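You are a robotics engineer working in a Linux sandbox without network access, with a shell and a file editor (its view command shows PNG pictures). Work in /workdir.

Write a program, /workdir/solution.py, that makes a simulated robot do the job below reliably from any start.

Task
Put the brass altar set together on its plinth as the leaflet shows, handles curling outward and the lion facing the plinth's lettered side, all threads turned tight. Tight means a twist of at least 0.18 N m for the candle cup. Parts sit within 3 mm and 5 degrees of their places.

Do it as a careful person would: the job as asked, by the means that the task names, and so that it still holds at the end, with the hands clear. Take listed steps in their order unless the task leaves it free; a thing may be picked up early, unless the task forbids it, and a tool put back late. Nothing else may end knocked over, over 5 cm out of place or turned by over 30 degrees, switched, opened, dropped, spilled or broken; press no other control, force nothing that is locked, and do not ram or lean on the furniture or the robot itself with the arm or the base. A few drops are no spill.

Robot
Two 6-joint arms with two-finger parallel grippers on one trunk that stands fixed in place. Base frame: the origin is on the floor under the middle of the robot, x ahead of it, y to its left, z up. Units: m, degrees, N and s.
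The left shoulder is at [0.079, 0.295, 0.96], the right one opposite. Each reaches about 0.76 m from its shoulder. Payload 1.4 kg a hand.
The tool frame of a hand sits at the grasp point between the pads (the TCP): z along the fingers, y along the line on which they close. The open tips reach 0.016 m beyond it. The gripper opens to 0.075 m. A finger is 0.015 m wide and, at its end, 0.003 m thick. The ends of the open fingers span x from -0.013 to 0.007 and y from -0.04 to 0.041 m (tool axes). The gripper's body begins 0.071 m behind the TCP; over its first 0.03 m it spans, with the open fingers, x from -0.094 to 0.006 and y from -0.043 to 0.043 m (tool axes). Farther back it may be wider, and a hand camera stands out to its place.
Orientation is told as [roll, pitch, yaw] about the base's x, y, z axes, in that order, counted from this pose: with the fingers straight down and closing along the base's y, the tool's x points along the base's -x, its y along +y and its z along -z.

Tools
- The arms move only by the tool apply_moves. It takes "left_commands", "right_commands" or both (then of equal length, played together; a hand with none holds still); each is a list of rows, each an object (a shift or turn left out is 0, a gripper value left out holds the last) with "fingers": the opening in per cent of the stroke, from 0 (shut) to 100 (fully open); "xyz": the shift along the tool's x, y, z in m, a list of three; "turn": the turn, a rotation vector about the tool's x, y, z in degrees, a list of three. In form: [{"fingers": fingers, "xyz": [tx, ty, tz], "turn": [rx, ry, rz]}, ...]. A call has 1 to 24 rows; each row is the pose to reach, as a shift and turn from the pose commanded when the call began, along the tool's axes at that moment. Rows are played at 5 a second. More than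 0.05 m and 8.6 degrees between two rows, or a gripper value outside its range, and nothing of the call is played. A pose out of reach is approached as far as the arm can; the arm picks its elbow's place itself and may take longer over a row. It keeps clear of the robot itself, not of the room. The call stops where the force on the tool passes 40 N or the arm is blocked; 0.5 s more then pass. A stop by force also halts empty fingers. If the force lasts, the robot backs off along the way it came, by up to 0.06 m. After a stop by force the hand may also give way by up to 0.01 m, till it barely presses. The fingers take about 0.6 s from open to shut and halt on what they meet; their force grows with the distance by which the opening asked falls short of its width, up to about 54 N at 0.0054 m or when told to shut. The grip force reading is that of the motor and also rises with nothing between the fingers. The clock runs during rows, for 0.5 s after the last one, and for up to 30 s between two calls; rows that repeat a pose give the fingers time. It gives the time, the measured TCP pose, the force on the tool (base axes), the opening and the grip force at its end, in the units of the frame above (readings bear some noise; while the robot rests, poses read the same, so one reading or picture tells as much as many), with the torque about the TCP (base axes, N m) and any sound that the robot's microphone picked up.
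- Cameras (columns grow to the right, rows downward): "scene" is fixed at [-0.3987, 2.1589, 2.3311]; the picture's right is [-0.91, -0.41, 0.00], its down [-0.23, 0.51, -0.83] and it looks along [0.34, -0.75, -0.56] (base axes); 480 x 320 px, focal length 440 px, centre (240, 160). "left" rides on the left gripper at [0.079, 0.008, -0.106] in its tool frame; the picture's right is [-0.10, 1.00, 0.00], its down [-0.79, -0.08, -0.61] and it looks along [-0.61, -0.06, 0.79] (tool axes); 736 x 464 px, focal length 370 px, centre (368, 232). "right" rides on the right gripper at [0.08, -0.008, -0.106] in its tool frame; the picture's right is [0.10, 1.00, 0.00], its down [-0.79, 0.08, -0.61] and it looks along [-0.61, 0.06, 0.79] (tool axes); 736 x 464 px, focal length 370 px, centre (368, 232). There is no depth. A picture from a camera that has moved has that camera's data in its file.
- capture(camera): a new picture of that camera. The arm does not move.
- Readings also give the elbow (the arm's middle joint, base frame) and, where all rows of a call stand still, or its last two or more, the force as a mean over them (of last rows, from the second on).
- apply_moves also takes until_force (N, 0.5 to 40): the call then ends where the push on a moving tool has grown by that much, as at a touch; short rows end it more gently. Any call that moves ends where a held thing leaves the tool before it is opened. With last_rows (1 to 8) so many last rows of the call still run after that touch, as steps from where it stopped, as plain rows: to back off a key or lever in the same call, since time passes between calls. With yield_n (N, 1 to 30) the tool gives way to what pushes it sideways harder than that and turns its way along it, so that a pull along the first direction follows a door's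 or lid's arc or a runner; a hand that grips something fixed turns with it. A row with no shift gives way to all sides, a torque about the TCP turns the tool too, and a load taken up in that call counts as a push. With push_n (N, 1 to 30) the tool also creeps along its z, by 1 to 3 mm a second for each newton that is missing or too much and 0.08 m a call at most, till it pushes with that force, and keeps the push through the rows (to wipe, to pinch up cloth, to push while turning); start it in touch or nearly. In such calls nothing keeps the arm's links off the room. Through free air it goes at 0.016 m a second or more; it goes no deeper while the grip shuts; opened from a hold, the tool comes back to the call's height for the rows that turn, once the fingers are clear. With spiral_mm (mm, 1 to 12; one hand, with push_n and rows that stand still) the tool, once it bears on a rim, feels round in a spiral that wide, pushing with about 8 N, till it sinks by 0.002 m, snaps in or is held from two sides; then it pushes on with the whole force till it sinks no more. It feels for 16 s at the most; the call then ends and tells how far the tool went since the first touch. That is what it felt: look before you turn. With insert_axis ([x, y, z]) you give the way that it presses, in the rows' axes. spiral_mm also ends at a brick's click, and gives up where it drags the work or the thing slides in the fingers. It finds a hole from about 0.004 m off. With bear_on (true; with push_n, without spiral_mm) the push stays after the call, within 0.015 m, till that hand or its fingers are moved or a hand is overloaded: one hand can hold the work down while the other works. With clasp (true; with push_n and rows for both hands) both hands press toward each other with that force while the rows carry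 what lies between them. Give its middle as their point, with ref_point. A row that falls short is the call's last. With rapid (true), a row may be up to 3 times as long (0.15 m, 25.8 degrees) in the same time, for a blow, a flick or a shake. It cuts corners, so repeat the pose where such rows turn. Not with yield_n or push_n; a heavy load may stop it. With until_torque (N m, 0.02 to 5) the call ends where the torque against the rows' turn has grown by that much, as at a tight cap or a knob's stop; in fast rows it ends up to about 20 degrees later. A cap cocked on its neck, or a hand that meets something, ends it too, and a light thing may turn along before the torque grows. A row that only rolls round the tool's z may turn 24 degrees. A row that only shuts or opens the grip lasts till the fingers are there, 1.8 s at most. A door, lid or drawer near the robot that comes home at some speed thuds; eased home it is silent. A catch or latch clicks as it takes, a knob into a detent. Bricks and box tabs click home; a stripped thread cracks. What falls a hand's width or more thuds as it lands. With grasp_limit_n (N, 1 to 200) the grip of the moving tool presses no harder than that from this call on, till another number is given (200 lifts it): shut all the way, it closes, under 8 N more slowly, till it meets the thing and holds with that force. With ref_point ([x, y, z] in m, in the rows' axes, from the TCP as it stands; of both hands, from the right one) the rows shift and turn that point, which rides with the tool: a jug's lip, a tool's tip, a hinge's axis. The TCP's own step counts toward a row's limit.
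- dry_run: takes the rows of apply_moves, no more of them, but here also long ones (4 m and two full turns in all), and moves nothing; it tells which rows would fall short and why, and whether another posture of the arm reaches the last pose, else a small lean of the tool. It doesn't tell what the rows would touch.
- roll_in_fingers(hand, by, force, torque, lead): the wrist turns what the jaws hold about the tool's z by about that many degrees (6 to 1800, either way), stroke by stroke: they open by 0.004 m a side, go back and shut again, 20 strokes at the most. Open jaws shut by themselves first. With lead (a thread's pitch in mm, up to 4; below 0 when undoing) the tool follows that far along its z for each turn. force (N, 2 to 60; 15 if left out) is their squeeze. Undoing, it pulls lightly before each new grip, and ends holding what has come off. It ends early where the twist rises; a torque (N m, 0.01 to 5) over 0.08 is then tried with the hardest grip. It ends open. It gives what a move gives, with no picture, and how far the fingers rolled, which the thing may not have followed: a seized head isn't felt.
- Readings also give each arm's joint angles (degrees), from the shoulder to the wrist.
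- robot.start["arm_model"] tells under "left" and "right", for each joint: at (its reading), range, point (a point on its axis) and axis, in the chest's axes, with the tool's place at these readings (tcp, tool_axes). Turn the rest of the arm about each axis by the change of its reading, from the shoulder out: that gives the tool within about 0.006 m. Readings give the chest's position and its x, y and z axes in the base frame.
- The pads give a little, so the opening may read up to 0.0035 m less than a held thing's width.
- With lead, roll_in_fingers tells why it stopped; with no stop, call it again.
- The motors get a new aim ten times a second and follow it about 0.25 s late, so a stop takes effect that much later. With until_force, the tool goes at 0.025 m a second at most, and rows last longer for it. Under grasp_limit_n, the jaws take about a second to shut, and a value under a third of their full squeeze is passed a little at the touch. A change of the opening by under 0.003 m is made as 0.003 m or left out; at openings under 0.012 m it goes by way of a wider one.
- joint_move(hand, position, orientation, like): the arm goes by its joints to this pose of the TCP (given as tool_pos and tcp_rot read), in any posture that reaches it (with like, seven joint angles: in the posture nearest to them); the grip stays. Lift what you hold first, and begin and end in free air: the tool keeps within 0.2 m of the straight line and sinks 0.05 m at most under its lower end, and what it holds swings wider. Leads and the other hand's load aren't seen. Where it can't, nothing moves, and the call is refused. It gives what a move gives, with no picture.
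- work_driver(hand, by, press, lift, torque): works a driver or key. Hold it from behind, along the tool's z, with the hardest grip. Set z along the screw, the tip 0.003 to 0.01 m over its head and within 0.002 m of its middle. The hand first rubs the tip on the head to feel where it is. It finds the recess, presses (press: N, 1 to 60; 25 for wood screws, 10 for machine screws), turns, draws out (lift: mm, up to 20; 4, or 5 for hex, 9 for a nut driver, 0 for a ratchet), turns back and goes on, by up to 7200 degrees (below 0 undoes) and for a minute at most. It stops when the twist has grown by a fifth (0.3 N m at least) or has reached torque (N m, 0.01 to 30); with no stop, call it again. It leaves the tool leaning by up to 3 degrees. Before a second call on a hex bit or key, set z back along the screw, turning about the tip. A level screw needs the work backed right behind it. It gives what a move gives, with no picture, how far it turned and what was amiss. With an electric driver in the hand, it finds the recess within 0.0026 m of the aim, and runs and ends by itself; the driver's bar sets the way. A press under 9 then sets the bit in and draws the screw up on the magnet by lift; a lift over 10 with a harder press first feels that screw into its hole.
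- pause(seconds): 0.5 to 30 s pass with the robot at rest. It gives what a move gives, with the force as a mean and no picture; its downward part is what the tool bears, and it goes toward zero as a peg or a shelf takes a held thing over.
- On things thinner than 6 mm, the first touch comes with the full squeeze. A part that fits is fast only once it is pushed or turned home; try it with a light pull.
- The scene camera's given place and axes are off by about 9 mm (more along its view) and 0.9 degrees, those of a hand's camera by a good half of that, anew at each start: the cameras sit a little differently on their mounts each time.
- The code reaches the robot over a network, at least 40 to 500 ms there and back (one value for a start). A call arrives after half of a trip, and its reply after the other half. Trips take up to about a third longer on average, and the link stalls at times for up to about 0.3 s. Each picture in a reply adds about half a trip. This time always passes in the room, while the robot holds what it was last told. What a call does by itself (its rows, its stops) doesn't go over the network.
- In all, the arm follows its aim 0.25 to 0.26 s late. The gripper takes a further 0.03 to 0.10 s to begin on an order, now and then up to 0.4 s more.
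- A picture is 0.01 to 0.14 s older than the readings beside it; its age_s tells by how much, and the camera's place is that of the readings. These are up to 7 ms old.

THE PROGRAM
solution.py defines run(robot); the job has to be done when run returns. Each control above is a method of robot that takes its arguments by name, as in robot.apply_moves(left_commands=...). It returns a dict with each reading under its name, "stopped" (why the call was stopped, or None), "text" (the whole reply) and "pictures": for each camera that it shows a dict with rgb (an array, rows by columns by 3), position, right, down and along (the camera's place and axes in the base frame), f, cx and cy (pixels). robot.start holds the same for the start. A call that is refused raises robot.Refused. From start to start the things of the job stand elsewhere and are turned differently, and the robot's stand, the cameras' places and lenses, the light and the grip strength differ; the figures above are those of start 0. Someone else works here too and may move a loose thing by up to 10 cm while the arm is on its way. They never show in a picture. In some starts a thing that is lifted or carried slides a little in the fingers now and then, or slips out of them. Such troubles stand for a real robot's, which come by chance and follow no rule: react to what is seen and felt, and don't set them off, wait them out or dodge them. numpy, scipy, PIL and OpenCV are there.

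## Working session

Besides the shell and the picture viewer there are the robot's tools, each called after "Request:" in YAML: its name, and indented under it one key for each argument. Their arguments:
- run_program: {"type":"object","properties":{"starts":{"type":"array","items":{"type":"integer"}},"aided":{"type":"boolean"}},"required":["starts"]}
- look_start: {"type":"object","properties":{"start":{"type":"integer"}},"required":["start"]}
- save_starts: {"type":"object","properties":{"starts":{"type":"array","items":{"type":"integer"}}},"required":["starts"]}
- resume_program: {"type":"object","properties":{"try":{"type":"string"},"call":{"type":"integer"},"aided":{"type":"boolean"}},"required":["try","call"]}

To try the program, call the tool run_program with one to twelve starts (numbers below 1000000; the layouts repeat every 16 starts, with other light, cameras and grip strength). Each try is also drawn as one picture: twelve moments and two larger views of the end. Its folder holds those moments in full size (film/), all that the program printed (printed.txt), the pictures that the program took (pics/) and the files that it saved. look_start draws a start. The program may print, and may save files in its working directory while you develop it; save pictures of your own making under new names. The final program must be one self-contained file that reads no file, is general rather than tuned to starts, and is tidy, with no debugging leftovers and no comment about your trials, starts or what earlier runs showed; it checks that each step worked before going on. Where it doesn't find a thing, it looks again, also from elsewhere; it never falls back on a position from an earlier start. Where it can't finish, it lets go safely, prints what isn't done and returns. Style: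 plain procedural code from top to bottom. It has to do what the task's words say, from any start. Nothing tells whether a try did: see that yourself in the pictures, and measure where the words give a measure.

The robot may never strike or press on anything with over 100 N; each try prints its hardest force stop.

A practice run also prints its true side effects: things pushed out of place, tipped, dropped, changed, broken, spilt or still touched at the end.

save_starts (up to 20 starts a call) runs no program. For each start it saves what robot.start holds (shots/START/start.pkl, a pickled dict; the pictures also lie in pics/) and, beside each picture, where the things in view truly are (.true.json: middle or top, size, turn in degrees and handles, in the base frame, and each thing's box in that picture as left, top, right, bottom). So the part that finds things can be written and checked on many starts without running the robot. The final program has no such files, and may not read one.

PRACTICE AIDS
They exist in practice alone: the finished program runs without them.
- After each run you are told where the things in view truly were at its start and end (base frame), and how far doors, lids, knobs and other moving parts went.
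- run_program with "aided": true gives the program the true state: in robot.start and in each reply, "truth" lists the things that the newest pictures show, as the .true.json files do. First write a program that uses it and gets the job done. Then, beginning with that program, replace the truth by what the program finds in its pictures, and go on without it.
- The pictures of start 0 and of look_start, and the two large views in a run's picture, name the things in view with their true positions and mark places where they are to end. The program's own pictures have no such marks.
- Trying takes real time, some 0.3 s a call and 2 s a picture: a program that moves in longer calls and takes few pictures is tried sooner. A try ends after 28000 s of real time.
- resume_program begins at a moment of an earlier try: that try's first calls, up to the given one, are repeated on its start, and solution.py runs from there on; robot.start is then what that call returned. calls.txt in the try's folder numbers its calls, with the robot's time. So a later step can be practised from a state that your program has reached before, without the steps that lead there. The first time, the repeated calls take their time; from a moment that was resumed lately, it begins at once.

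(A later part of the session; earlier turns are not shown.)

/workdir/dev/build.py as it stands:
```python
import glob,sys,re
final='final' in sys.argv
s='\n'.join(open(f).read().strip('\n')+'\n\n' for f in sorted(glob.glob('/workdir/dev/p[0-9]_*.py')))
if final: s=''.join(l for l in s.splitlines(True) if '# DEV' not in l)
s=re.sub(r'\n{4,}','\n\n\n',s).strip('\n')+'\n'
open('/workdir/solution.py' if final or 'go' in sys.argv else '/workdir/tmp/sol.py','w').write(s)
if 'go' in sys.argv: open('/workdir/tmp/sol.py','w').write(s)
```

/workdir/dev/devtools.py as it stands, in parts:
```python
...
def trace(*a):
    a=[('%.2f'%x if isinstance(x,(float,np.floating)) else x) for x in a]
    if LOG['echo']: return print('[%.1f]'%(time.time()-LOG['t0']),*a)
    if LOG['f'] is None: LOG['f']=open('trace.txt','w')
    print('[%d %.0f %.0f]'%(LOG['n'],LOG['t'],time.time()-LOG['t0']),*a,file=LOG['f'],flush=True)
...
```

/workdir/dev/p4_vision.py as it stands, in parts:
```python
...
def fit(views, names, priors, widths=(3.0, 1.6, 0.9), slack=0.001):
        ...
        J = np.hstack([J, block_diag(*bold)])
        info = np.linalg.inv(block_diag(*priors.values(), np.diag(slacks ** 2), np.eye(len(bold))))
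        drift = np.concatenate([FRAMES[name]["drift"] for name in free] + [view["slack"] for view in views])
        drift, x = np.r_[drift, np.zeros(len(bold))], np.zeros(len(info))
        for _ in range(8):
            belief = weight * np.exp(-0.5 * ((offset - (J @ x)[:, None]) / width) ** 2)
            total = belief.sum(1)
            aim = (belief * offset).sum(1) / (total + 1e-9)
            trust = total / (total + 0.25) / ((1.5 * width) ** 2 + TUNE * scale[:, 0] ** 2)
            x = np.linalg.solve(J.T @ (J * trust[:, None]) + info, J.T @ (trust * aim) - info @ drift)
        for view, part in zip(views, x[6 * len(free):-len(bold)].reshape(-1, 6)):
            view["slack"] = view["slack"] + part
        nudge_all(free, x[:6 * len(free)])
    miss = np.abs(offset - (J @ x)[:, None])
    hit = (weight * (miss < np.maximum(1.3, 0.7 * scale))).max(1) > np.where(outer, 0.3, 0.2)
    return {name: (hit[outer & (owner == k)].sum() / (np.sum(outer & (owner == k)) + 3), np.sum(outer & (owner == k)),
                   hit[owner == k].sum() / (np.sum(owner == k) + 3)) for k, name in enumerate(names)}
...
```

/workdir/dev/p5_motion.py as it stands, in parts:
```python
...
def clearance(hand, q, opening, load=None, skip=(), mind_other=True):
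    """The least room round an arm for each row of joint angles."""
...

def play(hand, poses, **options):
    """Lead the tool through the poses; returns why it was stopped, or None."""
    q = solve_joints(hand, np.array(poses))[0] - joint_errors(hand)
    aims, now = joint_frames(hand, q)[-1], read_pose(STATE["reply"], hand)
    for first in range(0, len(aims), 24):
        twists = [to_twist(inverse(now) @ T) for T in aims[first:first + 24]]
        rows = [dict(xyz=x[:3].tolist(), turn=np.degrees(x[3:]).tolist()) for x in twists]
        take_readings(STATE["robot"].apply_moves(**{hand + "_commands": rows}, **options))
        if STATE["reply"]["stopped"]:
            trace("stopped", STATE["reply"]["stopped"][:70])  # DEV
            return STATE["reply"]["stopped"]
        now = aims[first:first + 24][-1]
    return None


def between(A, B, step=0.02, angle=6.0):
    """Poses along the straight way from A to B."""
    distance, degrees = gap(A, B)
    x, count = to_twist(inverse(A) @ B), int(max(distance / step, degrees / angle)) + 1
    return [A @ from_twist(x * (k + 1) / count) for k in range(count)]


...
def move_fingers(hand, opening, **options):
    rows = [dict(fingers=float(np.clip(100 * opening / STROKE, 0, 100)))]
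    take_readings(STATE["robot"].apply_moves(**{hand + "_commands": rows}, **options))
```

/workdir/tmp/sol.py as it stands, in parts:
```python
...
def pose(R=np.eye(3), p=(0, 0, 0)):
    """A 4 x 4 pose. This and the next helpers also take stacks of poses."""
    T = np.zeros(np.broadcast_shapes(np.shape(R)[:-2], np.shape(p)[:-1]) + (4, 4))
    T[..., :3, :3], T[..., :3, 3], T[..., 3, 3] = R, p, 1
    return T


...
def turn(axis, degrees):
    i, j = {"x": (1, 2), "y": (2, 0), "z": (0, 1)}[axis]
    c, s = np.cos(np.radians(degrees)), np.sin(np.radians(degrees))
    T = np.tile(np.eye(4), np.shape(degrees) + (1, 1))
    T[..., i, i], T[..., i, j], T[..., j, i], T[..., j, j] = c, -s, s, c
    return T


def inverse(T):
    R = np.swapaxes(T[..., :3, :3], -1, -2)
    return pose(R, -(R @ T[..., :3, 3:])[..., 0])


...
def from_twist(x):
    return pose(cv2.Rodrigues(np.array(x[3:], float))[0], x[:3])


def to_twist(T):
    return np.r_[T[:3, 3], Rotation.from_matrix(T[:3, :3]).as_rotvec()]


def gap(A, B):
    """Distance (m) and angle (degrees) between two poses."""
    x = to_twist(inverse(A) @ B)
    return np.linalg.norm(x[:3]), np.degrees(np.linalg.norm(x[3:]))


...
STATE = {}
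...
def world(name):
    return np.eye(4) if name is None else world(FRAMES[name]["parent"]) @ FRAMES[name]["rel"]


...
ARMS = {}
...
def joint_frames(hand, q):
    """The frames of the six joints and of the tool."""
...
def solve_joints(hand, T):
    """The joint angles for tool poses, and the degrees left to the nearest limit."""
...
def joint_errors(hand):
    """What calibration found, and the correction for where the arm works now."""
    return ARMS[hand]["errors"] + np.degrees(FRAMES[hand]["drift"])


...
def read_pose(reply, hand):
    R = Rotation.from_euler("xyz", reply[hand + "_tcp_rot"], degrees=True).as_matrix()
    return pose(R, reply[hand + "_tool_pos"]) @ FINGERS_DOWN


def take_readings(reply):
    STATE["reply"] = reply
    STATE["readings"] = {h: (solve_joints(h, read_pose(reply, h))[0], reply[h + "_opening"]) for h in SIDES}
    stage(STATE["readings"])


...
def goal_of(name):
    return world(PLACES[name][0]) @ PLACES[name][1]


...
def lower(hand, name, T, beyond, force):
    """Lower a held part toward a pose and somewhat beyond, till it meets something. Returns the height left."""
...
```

```bash
cd /workdir; cat tmp/sv.py tmp/all1.sh tmp/t4.py tmp/res.sh tmp/sh.py tmp/exp.py; ls runs
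```

```text
import os; os.environ['OPENBLAS_NUM_THREADS']='1'
import sys,pickle,types,glob,time
os.system('python3 /workdir/dev/build.py')
sys.path.insert(0,'/workdir/tmp')
from sol import *
import devtools; devtools.LOG['echo']=True
from truth import truth
def load(s,run='007'):
    V,d=pickle.load(open(f'/workdir/data/survey{s}.pkl','rb'))
    if not MODELS: build_models()
    FRAMES.clear(); set_up_arms(types.SimpleNamespace(start=d))
    return [make_view(v['rgb'],v['hand'],v['readings']) for v in V]
def sheet(ims,out,cols):
    ims=list(ims)
    while len(ims)%cols: ims.append(np.zeros_like(ims[0]))
    cv2.imwrite(out,np.vstack([np.hstack(ims[r:r+cols]) for r in range(0,len(ims),cols)]))
def half(i,f=0.62): return cv2.resize(i[::-1,::-1],None,fx=f,fy=f,interpolation=cv2.INTER_AREA)
def draw(v,names=None,sc=1):
    it=each([v]); next(it); im=cv2.resize(v['rgb'][:,:,::-1],None,fx=sc,fy=sc,interpolation=cv2.INTER_CUBIC)
    for n in names or bodies():
        l=outline(v,n,2.5)
        if l:
            for u,o in zip(l['u'],l['outer']): cv2.circle(im,tuple(np.int32(((u+0.5)*sc-0.5)*16)),8*sc//2+4,(255,255,0) if o else (255,0,255),-1,cv2.LINE_AA,4)
    stage(STATE['readings']); return im
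def true_poses(T):
    out=[]
    for t in T:
        k=[k for k in list(FOLDS)+['plinth'] if k in t['name']]
        if not k: continue
        k=k[0]; c=shift(*t['centre'])
        if k=='handle': P=c@turn('z',t['yaw'])@turn('x',t['tilt'])@shift(-.0059,0,-.0415)
        elif k=='candle cup' and t['tilt']>20: P=c@turn('z',t['yaw']-90)@turn('x',t['tilt'])@shift(0,0,-.0185)
        else: P=c@turn('z',t['yaw'])@shift(0,0,-t['size'][2]/2)
        out.append((k,P))
    return out
def compare(s):
    P=true_poses(truth(s)); A=[p for k,p in P if k=='plinth'][0]; X=A@inverse(world('plinth')); o=[]
    for n in PARTS:
        if n not in FRAMES: o.append(n+' MISSING'); continue
        k=PARTS[n]; W=X@world(n); c=MODELS[k]['centre']
        p=min([p for kk,p in P if kk==k],key=lambda p:np.linalg.norm(apply(p,c)-apply(W,c)))
        a=np.degrees(np.arccos(np.clip(p[:3,2]@W[:3,2],-1,1))) if FOLDS[k]>4 else min(gap(p,W@S)[1] for S in symmetries(k))
        d=1e3*(apply(W,c)-apply(p,c))
        if np.abs(d).max()>2.5 or a>3: o.append('%s %s %.0f'%(n,','.join('%.0f'%x for x in d),a))
    print(s,'plinth off',np.round(1e3*(world('plinth')-A)[:3,3]),' | '.join(o),end='')
def restore(s):
    V=load(s); F,sl,top,er=pickle.load(open(f'/workdir/tmp/st{s}.pkl','rb'))
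    for n,f in F.items(): FRAMES[n]=dict(f,model=MODELS.get(f['kind']))
    for v,x in zip(V,sl): v['slack']=x
    for h in SIDES: ARMS[h]['errors']=er[h]
    STATE['failures']=[]; STATE['top']=top; stage(STATE['readings']); return V
def true_scene(s):
    d=pickle.load(open(f'/workdir/shots/{s}/start.pkl','rb'))
    if not MODELS: build_models()
    FRAMES.clear(); set_up_arms(types.SimpleNamespace(start=d)); STATE['failures']=[]
    P=true_poses(truth(s))
    for k,T in P:
        n=k if k in PARTS or k=='plinth' else (k+' 1' if k+' 1' not in FRAMES else k+' 2')
        add_frame(n,'table',inverse(world('table'))@T,k)
    add_frame('rings','plinth',np.eye(4),'rings')
    p=world('plinth'); front=min(min(world(n)[0,3] for n in PARTS if n in FRAMES)-0.01,p[0,3]-0.2)
    STATE['top']=np.array([[front,-0.52],[0.95,-0.52],[0.95,0.75],[front,0.75]])
    add_frame('leaflet','table',shift(max(p[0,3]+0.23,max(world(n)[0,3] for n in PARTS if n in FRAMES and abs(world(n)[1,3]-0.24)<0.24)+0.15),0.24),'leaflet')
    for n in PARTS:
        if n in FRAMES: lay_down(n)
def replay(run,n,kind='obs'):
    import sol
    if not MODELS: build_models()
    r=devtools.load_ck(glob.glob('/workdir/runs/%s*/%s/%04d.pkl'%(run,kind,n))[0],vars(sol)); stage(STATE['readings'])
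    if r: return [make_view(cv2.imdecode(b,1),h,q) for b,h,q in r[0]],r[1],r[2]
cd /workdir
(python3 tmp/t1.py 0 1 2 3 4 5 6 7 > tmp/o1.txt 2>&1 &  sleep 2; python3 tmp/t1.py 8 9 10 11 12 13 14 15 > tmp/o2.txt 2>&1; wait); cat tmp/o1.txt tmp/o2.txt | cut -c1-260
from sv import *
def desc(n,m):
    g=m['grip']; a=180-lean(world(n)@g['grasp']); b=180-lean(m['pose']@g['grasp'])
    return ' %s%.1f w%.0f %.0f>%s%.0f'%(g['hand'][0].upper(),m['cost'],g['width']*1e3,a,m['to'][0],b)
for s in map(int,sys.argv[1:]):
    restore(s); out=[]; t0=time.time(); pair_off(); L=list(PARTS)
    for i,n in enumerate(L):
        for j in range(i+1,len(L)):
            m=plan_ahead(L[j],L[i:j])
            if m: out.append('FETCH '+L[j]+desc(L[j],m)); put(L[j],m['pose'],'table')
        o=n+':'
        for it in range(5):
            m=plan(n)
            if not np.isfinite(m['cost']): o+=' FAIL'; break
            o+=desc(n,m)
            if m['to']=='place': break
            if m['to']=='table': put(n,m['pose'],'table')
            else:
                k=m['taker']; put(n,world(k['hand'])@inverse(k['grasp']),k['hand']); ARMS[k['hand']].update({'width':k['width']})
        put(n,goal_of(n)@(shift(z=0.008) if 'candle cup' in n else np.eye(4)),PLACES[n][0]); out.append(o)
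    print(s,round(time.time()-t0),'|'.join(out).replace('candlestick ','st').replace('candle cup ','cup').replace('drip pan ','pan').replace('handle ','h'),flush=True)
# res.sh RUN CALL : prepare resume
ls /workdir/runs/$1*/ck/$(printf %04d $2).pkl > /workdir/tmp/resume.txt; cat /workdir/tmp/resume.txt; python3 /workdir/dev/build.py go
# montage of snaps: sh.py RUNPREFIX first last [cols scale]
import sys,glob,cv2,numpy as np,os
d=sorted(glob.glob('/workdir/runs/%s*'%sys.argv[1]))[0]
fs=sorted(glob.glob(d+'/snaps/*.jpg'))
sel=[]
for a in sys.argv[2].split(','):
    lo,hi=(a.split('-')*2)[:2]; sel+=[f for f in fs if int(lo)<=int(os.path.basename(f)[:4])<=int(hi)]
cols=int(sys.argv[3]) if len(sys.argv)>3 else 3; sc=float(sys.argv[4]) if len(sys.argv)>4 else 0.6
ims=[cv2.resize(cv2.imread(f),None,fx=sc,fy=sc,interpolation=cv2.INTER_AREA if sc<1 else cv2.INTER_CUBIC) for f in sel]
while len(ims)%cols: ims.append(np.zeros_like(ims[0]))
cv2.imwrite('/workdir/tmp/m.png',np.vstack([np.hstack(ims[r:r+cols]) for r in range(0,len(ims),cols)])); print(len(sel))
import pickle
out=[]
rng=np.random.default_rng(0); R=STATE['robot']
for T in (shift(0.53,0.15,0.95)@leaning(-15,40), shift(0.66,0.25,0.92)@leaning(-5,50,30)):
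    travel('left',T); rec=[]
    def go(rows):
        r=R.apply_moves(left_commands=[dict(xyz=list(map(float,x[:3])),turn=list(map(float,np.degrees(x[3:])))) for x in rows]); take_readings(r)
        rec.append((np.array(rows),read_pose(r,'left'),r['left_ft_force'],r['left_joint angles'])); return r
    r=go([np.zeros(6)]); trace(r['text'])
    go([np.zeros(6)])
    up=np.r_[T[2,:3],0,0,0]*MM
    for k in range(10): go([-up*0.7])
    for k in range(10): go([up*0.7])
    for k in range(30): go([np.r_[rng.normal(0,1.5*MM,3),rng.normal(0,0.003,3)]])
    out.append(rec)
pickle.dump((out,STATE['chest']),open('servo.pkl','wb'))
002_start1
003_start10
004_start4
005_start4
006_start4
007_start0
007_start1
007_start10
007_start14
007_start7
007_start8
008_start11
008_start12
008_start13
008_start15
008_start2
008_start3
008_start4
008_start5
008_start6
008_start9
009_start2
010_start2
011_start2
012_start2
```

View /workdir/start0/pics/000_scene.png

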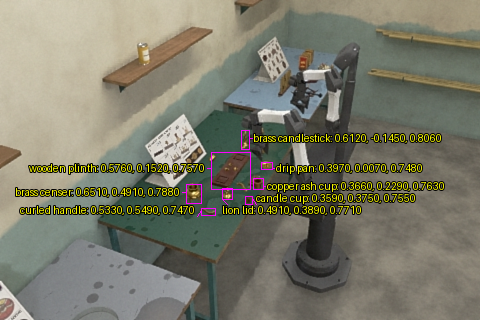

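```bash
cd /workdir; ls runs/011_start2 runs/011_start2/ck; cat runs/011_start2/printed.txt | tail; tail -120 runs/011_start2/trace.txt | cut -c1-230; cat tmp/t1.py
```

```text
runs/011_start2:
calls.txt
ck
film
film.png
obs
pics
printed.txt
snaps
solution.py
trace.txt

runs/011_start2/ck:
0060.pkl
0074.pkl
0110.pkl
0143.pkl
0168.pkl
0200.pkl
0220.pkl
0249.pkl
0285.pkl
0322.pkl
0354.pkl
0390.pkl
0416.pkl
[220 324 352] PLACED handle 2 [ 5.22 -0.12  0.55 -0.12 -2.35  0.77]
[220 324 352] CK lid
[220 324 352] MOVE lid left place 0.03 20.00 40.57 40.48
[223 329 357]   see lid 0.86/195 candle cup 2 0.71/108 plinth 0.87/68 rings 0.94/47 [-0.04  1.06 -0.67 -0.48  0.35  0.15] [-1.78 -0.45  0.53 -0.1  -0.31  1.11]
[225 331 360]   see lid 0.89/246 candle cup 2 0.73/126 plinth 0.86/96 rings 0.86/32 [-0.15  0.88 -0.68 -0.31  0.37  0.12] [-2.34 -0.5   0.3   0.1   0.03  1.38]
[230 336 365] grasp error [ 0.22 -0.09 -0.29  0.1   0.18 -0.09]
[231 338 367] closed 17.40 20.00 60.20
[233 339 370]   see lid 0.89/224 candle cup 2 0.70/123 plinth 0.74/93 rings 0.88/23 [-0.16  0.85 -0.66 -0.2   0.51  0.18] [ 0.08 -0.35 -0.11 -0.43  0.31 -0.82]
[235 346 381]   see censer 0.67/6 ash cup 0.91/32 handle 1 0.97/142 handle 2 0.86/121 lid 0.77/173 [ 0.01  0.21  0.18  0.19 -0.42  0.13] [ 0.63 -0.19  0.17  1.03  1.26  1.06]
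[239 349 388]   see censer 0.62/10 ash cup 0.90/28 handle 1 0.98/152 handle 2 0.77/135 lid 0.79/151 [-0.16  0.42  0.2   0.04 -0.45  0.19] [ 0.28  0.11 -0.04 -0.09  0.48  0.25]
[242 352 393]   see censer 0.80/12 ash cup 0.87/28 handle 1 0.98/152 handle 2 0.80/135 lid 0.85/155 [-0.07  0.37  0.11  0.04 -0.43  0.15] [ 0.25  0.15 -0.04 -0.5   0.4  -0.15]
[243 354 395]   hover [-0.17  0.3   0.3 ] 0.30
[244 355 398] lowered [ 0.61 -0.34 -0.72] [-1.5, -0.4, 0.4]
[245 355 400]   see censer 0.63/46 ash cup 0.78/29 handle 1 0.95/177 handle 2 0.87/168 lid 0.77/161 candlestick 2 0.84/84 [ 0.06  0.36  0.16 -0.05  0.01 -0.01] [ 0.44 -0.07 -0.35  0.54  0.74  0.7 ]
[245 355 400] seated? [ 0.87 -0.32 -0.05] 0.34
[249 360 409]   see censer 0.56/15 ash cup 0.76/18 handle 1 0.96/120 handle 2 0.77/121 lid 0.66/147 candlestick 2 0.75/93 [-0.2   0.35  0.18 -0.07 -0.25  0.14] [ 0.04 -0.63 -0.33 -0.09  0.04  0.31]
[249 360 409] PLACED lid [ 0.38  0.23 -0.39  0.23  0.08  0.41]
[249 360 409] CK candlestick 1
[249 360 410] MOVE candlestick 1 right place 0.42 24.00 50.34 50.00
[253 370 420]   see candlestick 1 0.83/197 [ 0.18 -0.11  0.09  0.14 -0.08  0.07] [ 1.92 -0.51 -0.03 -0.04  0.02  0.67]
[256 373 424]   see candlestick 1 0.77/250 [ 0.17  0.2   0.01 -0.17 -0.09  0.08] [-0.06 -0.7   0.05 -0.15  0.5   0.4 ]
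[262 380 430] grasp error [ 2.85 -1.02  1.13  0.12  0.21 -0.03]
[263 381 432] closed 23.10 24.00 60.10
[265 382 436]   see candlestick 1 0.82/277 [0. 0. 0. 0. 0. 0.] [-1.54  1.58 -1.23 -0.33 -0.34  0.72]
[267 386 443]   see censer 0.64/156 ash cup 0.56/6 handle 1 0.97/116 handle 2 0.65/97 lid 0.82/159 candlestick 1 0.80/216 candlestick 2 0.81/70 plinth 0.94/48 rings 0.82/82 [-0.01  0.12  0.1   0.21  0.05 -0.13] [-0.16  0.05  0.21 
[270 390 451]   see censer 0.63/123 ash cup 0.73/8 handle 1 0.94/124 handle 2 0.62/82 lid 0.82/161 candlestick 1 0.83/223 candlestick 2 0.77/61 plinth 0.94/48 rings 0.80/82 [ 0.05  0.13  0.01  0.31  0.07 -0.09] [ 0.06 -0.1  -0.1  
[272 392 456]   see censer 0.66/143 ash cup 0.67/9 handle 1 0.98/127 handle 2 0.68/88 lid 0.82/144 candlestick 1 0.82/213 candlestick 2 0.85/68 plinth 0.94/63 rings 0.76/93 [ 0.1   0.33 -0.14  0.19  0.03 -0.19] [ 0.04  0.01 -0.03 
[273 394 459]   hover [1.43 0.62 2.25] 0.33
[274 395 460]   hover [0.35 1.25 1.86] 0.24
[275 396 462]   hover [ 0.37 -0.73  1.54] 0.17
[276 397 463]   hover [ 0.53 -0.    1.74] 0.13
[277 398 465]   hover [0.98 1.26 2.21] 0.08
[278 399 466]   hover [-0.58 -1.41 -0.02] 0.30
[279 400 468]   hover [-0.47 -1.33  0.1 ] 0.18
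[280 402 472] stopped stopped in row 5 (right hand): the force on the tool changed by as muc
[280 402 472] lowered [ 1.74  0.83 -0.51] [0.4, 0.3, 0.0]
[281 402 474]   see censer 0.59/126 ash cup 0.79/11 handle 1 0.95/117 handle 2 0.68/72 lid 0.86/121 candlestick 1 0.80/215 candlestick 2 0.89/62 plinth 0.85/97 rings 0.84/104 [ 0.01  0.53 -0.38  0.08 -0.06 -0.24] [ 1.39 -0.27 -1.7
[281 402 474] seated? [ 1.45  0.25 -0.29] 0.69
[285 407 484]   see censer 0.64/174 handle 1 0.93/102 handle 2 0.81/87 lid 0.83/129 candlestick 1 0.75/162 candlestick 2 0.85/109 plinth 0.95/99 rings 0.88/82 [-0.11  0.13 -0.12  0.32  0.11 -0.19] [ 0.13  0.09 -0.52  0.17  0.04  1
[285 407 484] PLACED candlestick 1 [-0.04  1.54 -0.81 -0.39 -0.22  0.68]
[285 407 484] CK candlestick 2
[285 407 484] MOVE candlestick 2 left place 0.50 24.00 60.13 60.00
[291 420 498]   see censer 0.19/33 ash cup 0.25/13 handle 1 0.85/17 lid 0.42/30 candlestick 1 0.92/162 candlestick 2 0.88/193 plinth 0.77/28 [-0.29  0.09  0.72  0.63  0.   -0.54] [ 0.08 -0.63 -0.59 -0.05  0.16 -0.14]
[293 423 501]   see handle 1 0.54/23 candlestick 1 0.91/189 candlestick 2 0.97/196 plinth 0.86/33 [-0.62 -0.25  0.9   0.67 -0.51 -0.84] [-0.04  0.47 -0.57  0.32  0.42 -0.38]
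[300 430 509] grasp error [ 5.17 -2.43  1.44  0.17  0.8  -0.39]
[301 432 511] closed 23.10 24.00 60.30
[303 433 515]   see candlestick 1 0.94/200 candlestick 2 0.85/222 plinth 0.70/34 [-0.69 -0.24  1.72  1.31 -1.33 -0.65] [-2.87  3.23 -0.73 -0.87  3.37  1.83]
[305 440 527]   see censer 0.31/75 ash cup 0.71/11 handle 1 0.79/30 handle 2 0.96/108 lid 0.81/116 candlestick 2 0.84/222 [ 0.06  1.15 -0.22 -0.3   0.47 -0.06] [ 0.69  0.   -1.47  0.61  2.21  0.47]
[308 443 534]   see censer 0.51/146 ash cup 0.73/12 handle 1 0.78/33 handle 2 0.96/108 lid 0.83/113 candlestick 2 0.82/223 plinth 0.00/16 rings 0.31/10 [ 0.07  1.34 -0.5  -0.21  0.68  0.03] [ 0.38 -0.04 -0.92  0.53  0.82  0.24]
[310 445 538]   see censer 0.49/158 ash cup 0.79/11 handle 1 0.72/33 handle 2 0.96/102 lid 0.80/112 candlestick 2 0.82/222 plinth 0.00/21 rings 0.43/18 [ 0.11  1.23 -0.58 -0.12  0.63  0.04] [ 0.47 -0.03 -1.09  0.46  0.95  0.21]
[311 447 541]   hover [ 0.86 -1.43  2.63] 0.19
[312 448 542]   hover [-0.69  0.19  1.  ] 0.16
[313 449 543]   hover [-0.56  0.1   1.48] 0.16
[314 450 545]   hover [0.14 0.8  1.72] 0.20
[315 451 546]   hover [0.25 0.19 1.64] 0.27
[316 452 550] stopped stopped in row 5 (left hand): the force on the tool changed by as much
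[316 452 550] lowered [ 9.63 -1.12  7.22] [1.2, -1.0, -0.9]
[317 454 554] stopped stopped in row 5 (left hand): the force on the tool changed by as much
[317 454 554] lowered [ 8.82 -2.86  6.59] [0.8, 0.1, 1.4]
[318 454 557]   see censer 0.49/173 ash cup 0.71/11 handle 1 0.57/18 handle 2 0.96/104 lid 0.63/111 candlestick 2 0.83/220 plinth 0.00/27 rings 0.48/24 [-0.07  1.2  -0.72 -0.11  0.73 -0.03] [ 1.78 -0.89 -3.42  0.74  1.09 -0.33]
[318 454 557] seated? [ 7.82 -0.74  7.39] 2.27
[322 459 565]   see censer 0.56/126 ash cup 0.73/8 handle 1 0.83/45 handle 2 0.95/93 lid 0.83/95 candlestick 2 0.42/192 plinth 0.46/21 rings 0.44/6 [-0.23  1.35 -0.99  0.27 -0.03 -0.48] [ 1.44 -1.44 -0.65  1.39  1.71  1.  ]
[322 459 565] PLACED candlestick 2 [2.57 6.33 6.75 3.5  0.95 0.73]
[322 459 565] CK drip pan 1
[322 459 566] MOVE drip pan 1 right place 0.31 23.80 30.85 29.19
[326 468 575]   see drip pan 1 0.98/153 drip pan 2 0.74/24 plinth 0.93/42 [ 0.02  0.32 -0.24 -0.2  -0.03  0.15] [-0.82 -1.01  0.24 -0.02  0.    0.06]
[328 470 577]   see drip pan 1 0.98/150 drip pan 2 0.28/57 plinth 0.91/31 [-0.23  0.27 -0.24 -0.06  0.06  0.23] [-1.3  -1.58  0.39 -0.14  0.04 -0.42]
[335 478 584] grasp error [ 1.21  0.42  0.73 -0.03  0.19  0.09]
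[336 479 586] closed 21.60 23.80 60.00
[338 480 589]   see drip pan 1 0.96/160 drip pan 2 0.88/21 plinth 0.89/24 [-0.18  0.14 -0.11 -0.13  0.25  0.01] [ 0.09  0.1  -0.6   0.11 -0.03  0.54]
[340 485 598]   see ash cup 0.38/5 handle 1 0.67/18 lid 0.72/119 candlestick 1 0.95/151 drip pan 1 0.88/144 plinth 0.94/95 rings 0.65/89 [ 0.15  0.18  0.    0.22  0.23 -0.18] [ 0.1  -0.06 -0.21  0.09 -0.05  0.04]
[344 489 606]   see censer 0.84/154 ash cup 0.50/3 handle 1 0.77/28 lid 0.83/120 candlestick 1 0.95/151 drip pan 1 0.88/148 plinth 0.96/95 rings 0.74/89 [-0.01  0.24  0.    0.11  0.12 -0.19] [-0.01  0.01  0.06  0.05  0.06  0.28]
[346 491 611]   see censer 0.84/142 ash cup 0.50/3 handle 1 0.68/35 lid 0.83/123 candlestick 1 0.95/158 drip pan 1 0.86/151 plinth 0.95/98 rings 0.81/91 [-0.13  0.14 -0.04  0.27  0.17 -0.18] [-0.04  0.02  0.07  0.02  0.02  0.18]
[347 493 614]   hover [-0.32 -0.84  4.67] 0.25
[348 494 616]   hover [-0.12 -0.14  3.08] 0.28
[349 497 625] stopped stopped in row 12 (right hand): the force on the tool changed by as mu
[349 497 625] lowered [-0.44 -0.07  0.23] [-3.1, -1.6, 0.7]
[350 497 627]   see censer 0.84/148 ash cup 0.57/4 handle 1 0.83/50 handle 2 0.70/54 lid 0.84/110 candlestick 1 0.86/177 drip pan 1 0.93/123 plinth 0.97/115 rings 0.74/100 [-0.04  0.15 -0.11  0.24  0.26 -0.17] [ 0.    0.03 -0.   -
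[350 497 627] seated? [-0.35  0.27  0.3 ] 2.98
[354 502 636]   see censer 0.86/138 ash cup 0.62/10 handle 1 0.69/33 handle 2 0.89/58 lid 0.79/104 candlestick 1 0.84/119 drip pan 1 0.98/137 plinth 0.96/100 rings 0.83/73 [ 0.1   0.18 -0.02  0.16  0.16 -0.18] [ 0.07 -0.18  0.15  
[354 502 637] PLACED drip pan 1 [-0.21 -0.51  0.44  0.09 -0.15  3.01]
[354 502 637] CK drip pan 2
[354 502 637] MOVE drip pan 2 right place 0.52 23.80 49.81 53.18
[357 508 643]   see drip pan 2 0.78/136 candle cup 1 0.83/67 plinth 0.64/25 rings 0.63/16 [ 0.04  0.28 -0.33 -0.43  0.08  0.07] [-0.83 -1.79  0.08  0.05  0.34 -0.07]
[359 510 646]   see drip pan 2 0.78/145 candle cup 1 0.84/46 plinth 0.75/41 rings 0.50/5 [-0.05  0.24 -0.33 -0.36  0.2   0.11] [-0.77 -1.46  0.06  0.28  0.16  0.04]
[362 514 649] grasp error [-0.02  0.23  0.72 -0.14 -0.16  0.05]
[363 515 651] closed 22.90 23.80 60.10
[365 516 654]   see drip pan 2 0.81/121 candle cup 1 0.62/5 plinth 0.63/38 [-0.23  0.22 -0.18 -0.33  0.18 -0.12] [-0.78  0.03  0.9  -0.11 -0.15 -0.1 ]
[368 525 671]   see handle 2 0.12/70 candlestick 2 0.92/134 drip pan 2 0.77/150 [-0.91 -0.01 -0.07  0.46 -1.24  1.45] [-0.62  0.07  1.23 -0.12  0.15  0.15]
[372 529 676]   see handle 2 0.09/77 candlestick 2 0.84/145 drip pan 2 0.73/152 [-0.96 -0.24  0.23  0.62 -1.31  1.57] [-0.11  0.08  0.2  -0.07 -0.02 -0.09]
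[376 532 682]   see handle 2 0.34/95 candlestick 2 0.87/145 drip pan 2 0.75/142 [-1.05  0.17 -0.04  0.09 -1.26  1.56] [-0.03  0.09  0.07  0.09 -0.01  0.11]
[377 534 684]   hover [ 1.55 -1.49  0.86] 0.53
[378 534 687]   hover [ 0.33 -0.4   0.77] 0.28
[379 535 689]   hover [0.42 0.76 3.6 ] 0.16
[380 536 690]   hover [-0.82 -0.58  1.13] 0.23
[381 537 691]   hover [-0.19  0.83  3.  ] 0.16
[382 538 693]   hover [-0.28 -1.69 -1.47] 0.21
[383 539 694]   hover [0.46 1.53 2.99] 0.53
[384 541 699] stopped stopped in row 6 (right hand): the force on the tool changed by as muc
[384 541 699] lowered [ 3.    4.66 26.91] [-0.1, 0.1, 0.8]
[385 543 705] stopped stopped in row 5 (right hand): the force on the tool changed by as muc
[385 543 705] lowered [ 4.62  6.87 26.96] [-3.6, -3.2, -0.2]
[386 543 707]   see handle 2 0.63/94 candlestick 2 0.95/133 drip pan 2 0.72/145 [-0.96  0.24 -0.16 -0.   -1.18  1.49] [ 0.04  0.1  -0.06 -0.13  0.17  0.02]
[386 543 707] seated? [ 4.62  7.14 27.54] 2.49
[390 547 721]   see handle 2 0.91/77 lid 0.71/56 candlestick 2 0.80/110 drip pan 2 0.01/127 [-0.81  0.3  -0.14 -0.01 -0.5   1.29] [ 0.13  0.13 -0.05 -0.05  0.03  0.04]
[390 547 721] PLACED drip pan 2 [-6.66  7.56 26.97  1.52  1.91  0.42]
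[390 547 721] CK candle cup 1
[390 547 721] MOVE candle cup 1 right place 0.42 29.50 28.64 50.33
[394 554 729]   see candlestick 1 0.74/51 candle cup 1 0.87/122 plinth 0.73/57 rings 0.85/43 [-0.02  0.44 -0.26 -0.23  0.09 -0.21] [-1.57 -1.72  0.45 -0.14  0.19  0.27]
[396 556 732]   see candlestick 1 0.31/26 candle cup 1 0.60/164 plinth 0.69/72 rings 0.82/41 [-0.13  0.37 -0.3  -0.19  0.21 -0.1 ] [-1.52 -1.54  0.44 -0.08  0.1  -0.2 ]
[401 561 738] grasp error [ 0.22 -0.76 -0.46 -0.    0.14  0.01]
[402 563 739] closed 29.10 29.50 59.80
[404 564 743]   see candlestick 1 0.70/17 candle cup 1 0.73/154 plinth 0.73/70 rings 0.85/70 [-0.38  0.3  -0.16  0.12  0.18 -0.2 ] [ 0.89  0.25  1.79 -0.01  3.05 -0.49]
[406 570 756]   see censer 0.65/149 handle 1 0.00/3 lid 0.91/30 drip pan 1 0.96/71 candle cup 1 0.74/39 plinth 0.91/194 rings 0.59/26 [-0.16  0.19 -0.15 -0.16  0.16  0.07] [-0.28 -0.27 -1.61  0.09 -1.79  0.25]
[409 574 762]   see censer 0.74/160 handle 1 0.00/3 lid 0.92/36 drip pan 1 0.95/60 candle cup 1 0.72/40 plinth 0.90/193 rings 0.65/28 [ 0.1   0.18 -0.17 -0.07  0.21 -0.11] [-0.06  0.14 -0.37 -0.26 -0.46 -0.1 ]
[413 577 774]   see censer 0.76/163 handle 1 0.00/3 lid 0.91/29 drip pan 1 0.92/83 candle cup 1 0.56/31 plinth 0.89/191 rings 0.64/30 [ 0.    0.28 -0.19 -0.09  0.1  -0.12] [ 0.15  0.   -0.4  -0.3  -0.19  0.19]
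[414 580 777]   hover [-0.04  0.56  4.59] 0.32
[415 580 778]   hover [ 1.3  -0.06  4.57] 0.18
[416 581 780]   hover [-0.14  0.21  2.47] 0.18
[416 581 780] CK cup
from sv import *
devtools.LOG['echo']=False; devtools.LOG['f']=open('tmp/tr%s.txt'%sys.argv[1],'w')
for s in map(int,sys.argv[1:]):
    V=load(s); t=time.time(); trace('== start',s)
    try: calibrate(V)
    except Setback as e: print(s,e); continue
    compare(s); print('  ',round(time.time()-t),[np.round(world(n)[:2,3],2) for n in ('block','leaflet') if n in FRAMES],flush=True)
    pickle.dump(({n:{k:x for k,x in f.items() if k!='model'} for n,f in FRAMES.items()},[v['slack'] for v in V],STATE['top'],{h:ARMS[h]['errors'] for h in SIDES}),open(f'tmp/st{s}.pkl','wb'))
```

```bash
cd /workdir; sed -i 's/TUNE \* scale\[:, 0\] \*\* 2/2 * scale[:, 0] ** 2/; /^TUNE = /d' dev/p4_vision.py
python3 - <<'E'
import re
p='/workdir/dev/p5_motion.py'; s=open(p).read()
old=s[s.index('def play('):s.index('def between(')]
new='''def play(hand, poses, **options):
    """Lead the tool through the poses; returns why it was stopped, or None.

    Rows count from the last command, which the soft joints miss; each call makes up a share of that miss."""
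    aims = joint_frames(hand, solve_joints(hand, np.array(poses))[0] - joint_errors(hand))[-1]
    for chunk in np.split(aims, range(len(aims) % 24 or 24, len(aims), 24)):
        now, aimed = read_pose(STATE["reply"], hand), ARMS[hand].pop("aimed", None)
        if aimed is not None:
            now = now @ from_twist(0.35 * to_twist(inverse(now) @ aimed))
        twists = [to_twist(inverse(now) @ T) for T in chunk]
        rows = [dict(xyz=x[:3].tolist(), turn=np.degrees(x[3:]).tolist()) for x in twists]
        take_readings(STATE["robot"].apply_moves(**{hand + "_commands": rows}, **options))
        if STATE["reply"]["stopped"]:
            trace("stopped", STATE["reply"]["stopped"][:70])  # DEV
            return STATE["reply"]["stopped"]
        ARMS[hand]["aimed"] = chunk[-1]
    return None


'''
open(p,'w').write(s.replace(old,new))
E
cat > tmp/exp.py <<'E'
hand,name='right','candle cup 1'
R=STATE['robot']
def tr(tag):
    r=R.capture(camera='scene')
    st=world('candlestick 1')
    trace(tag,[(t['name'],np.round(np.array(t['centre'])*1e3,1).tolist(),t.get('yaw'),t.get('tilt')) for t in r.get('truth',[]) if ('cup' in t['name'] and 'ash' not in t['name'] or 'stick' in t['name'] or 'pan' in t['name']) and np.linalg.norm(np.array(t['centre'][:2])-st[:2,3])<0.04])
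    return r
r=tr('start'); trace(r['truth'][0])
T=goal_of(name)
T=pose(world(name)[:3,:3],T[:3,3])
lower(hand,name,T,0.002,5)
tr('lowered')
axis=pose(p=world('candlestick 1')[:3,3])
def spin(T,a): return axis@turn('z',a)@inverse(axis)@T
tool=world(hand)
A=np.arange(-180,181,5)
TT=spin(tool,A); q,m=solve_joints(hand,TT); room=clearance(hand,q,0.045,None,[name,'candlestick 1','drip pan 1'])
trace([(int(a),int(x),int(1e3*y)) for a,x,y in zip(A,m,room) if x>0])
ok=(m>4)&(room>0.002); k=36; lo=hi=k
while ok[lo-1]: lo-=1
while ok[hi+1]: hi+=1
lo,hi=max(A[lo],-60),min(A[hi],60); trace(lo,hi)
at=0
for n in range(8):
    for a,b in ((at,(at+lo)/2),((at+lo)/2,lo)):
        play(hand,spin(tool,np.linspace(a,b,int(abs(b-a)/7)+2)[1:]))
        trace('turned',b,(world(hand)-spin(tool,b))[:3,3]*1e3,gap(world(hand),spin(tool,b))[1],STATE['reply']['right_ft_force'],STATE['reply']['right_ft_torque'],STATE['reply']['text'][-100:])
    tr('after stroke')
    move_fingers(hand,0.042)
    tr('open')
    play(hand,spin(tool,np.linspace(lo,hi,int((hi-lo)/8)+2)[1:]))
    trace('back',(world(hand)-spin(tool,hi))[:3,3]*1e3)
    at=hi
    move_fingers(hand,0,grasp_limit_n=12); trace(ARMS[hand]['opening'],STATE['reply']['right_grasp_force'])
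E
bash tmp/res.sh 011 416
```

```text
/workdir/runs/011_start2/ck/0416.pkl
```

Request:
resume_program:
  try: "011_start2"
  call: 416
  aided: true

```text
start 2: the program ran to its end; ended at 647 s after 60 calls; force stops 1, the hardest at 40 N; side effects: brass cup on the floor; brass cup is still touched; picture: runs/013_start2/film.png
truly, at the start (base frame, m): wooden plinth middle [0.528, 0.021, 0.757], turned -90.0 degrees; brass censer middle [0.597, 0.304, 0.788], turned -102.0 degrees; copper ash cup middle [0.698, 0.071, 0.763], turned 158.0 degrees; lion lid middle [0.486, 0.383, 0.771], turned -107.0 degrees; curled handle middle [0.368, 0.083, 0.747], turned 157.0 degrees; brass candlestick middle [0.662, -0.047, 0.806], turned 53.0 degrees; drip pan middle [0.579, -0.316, 0.748], turned -99.0 degrees; curled handle middle [0.402, -0.097, 0.747], turned -102.0 degrees; brass candlestick middle [0.723, -0.246, 0.806], turned -12.0 degrees; drip pan middle [0.469, -0.306, 0.748], turned -19.0 degrees; candle cup middle [0.465, 0.241, 0.755], turned 86.0 degrees; candle cup middle [0.476, -0.206, 0.755], turned 34.0 degrees
truly, at the end (base frame, m): wooden plinth middle [0.528, 0.021, 0.757], turned -90.0 degrees; brass censer middle [0.529, 0.021, 0.815], turned -91.0 degrees; copper ash cup middle [0.53, 0.021, 0.853], turned 159.0 degrees; lion lid middle [0.53, 0.02, 0.899], turned -91.0 degrees; curled handle middle [0.53, 0.076, 0.86], turned 90.0 degrees; brass candlestick middle [0.528, 0.15, 0.835], turned 89.0 degrees; drip pan middle [0.527, -0.109, 0.879], turned -81.0 degrees; curled handle middle [0.528, -0.034, 0.86], turned -90.0 degrees; brass candlestick middle [0.528, -0.109, 0.833], turned -2.0 degrees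; drip pan middle [0.497, 0.233, 0.748], turned 78.0 degrees; candle cup middle [0.529, -0.109, 0.91], turned 126.0 degrees; leaflet middle [0.881, 0.09, 0.873], turned -99.0 degrees
```

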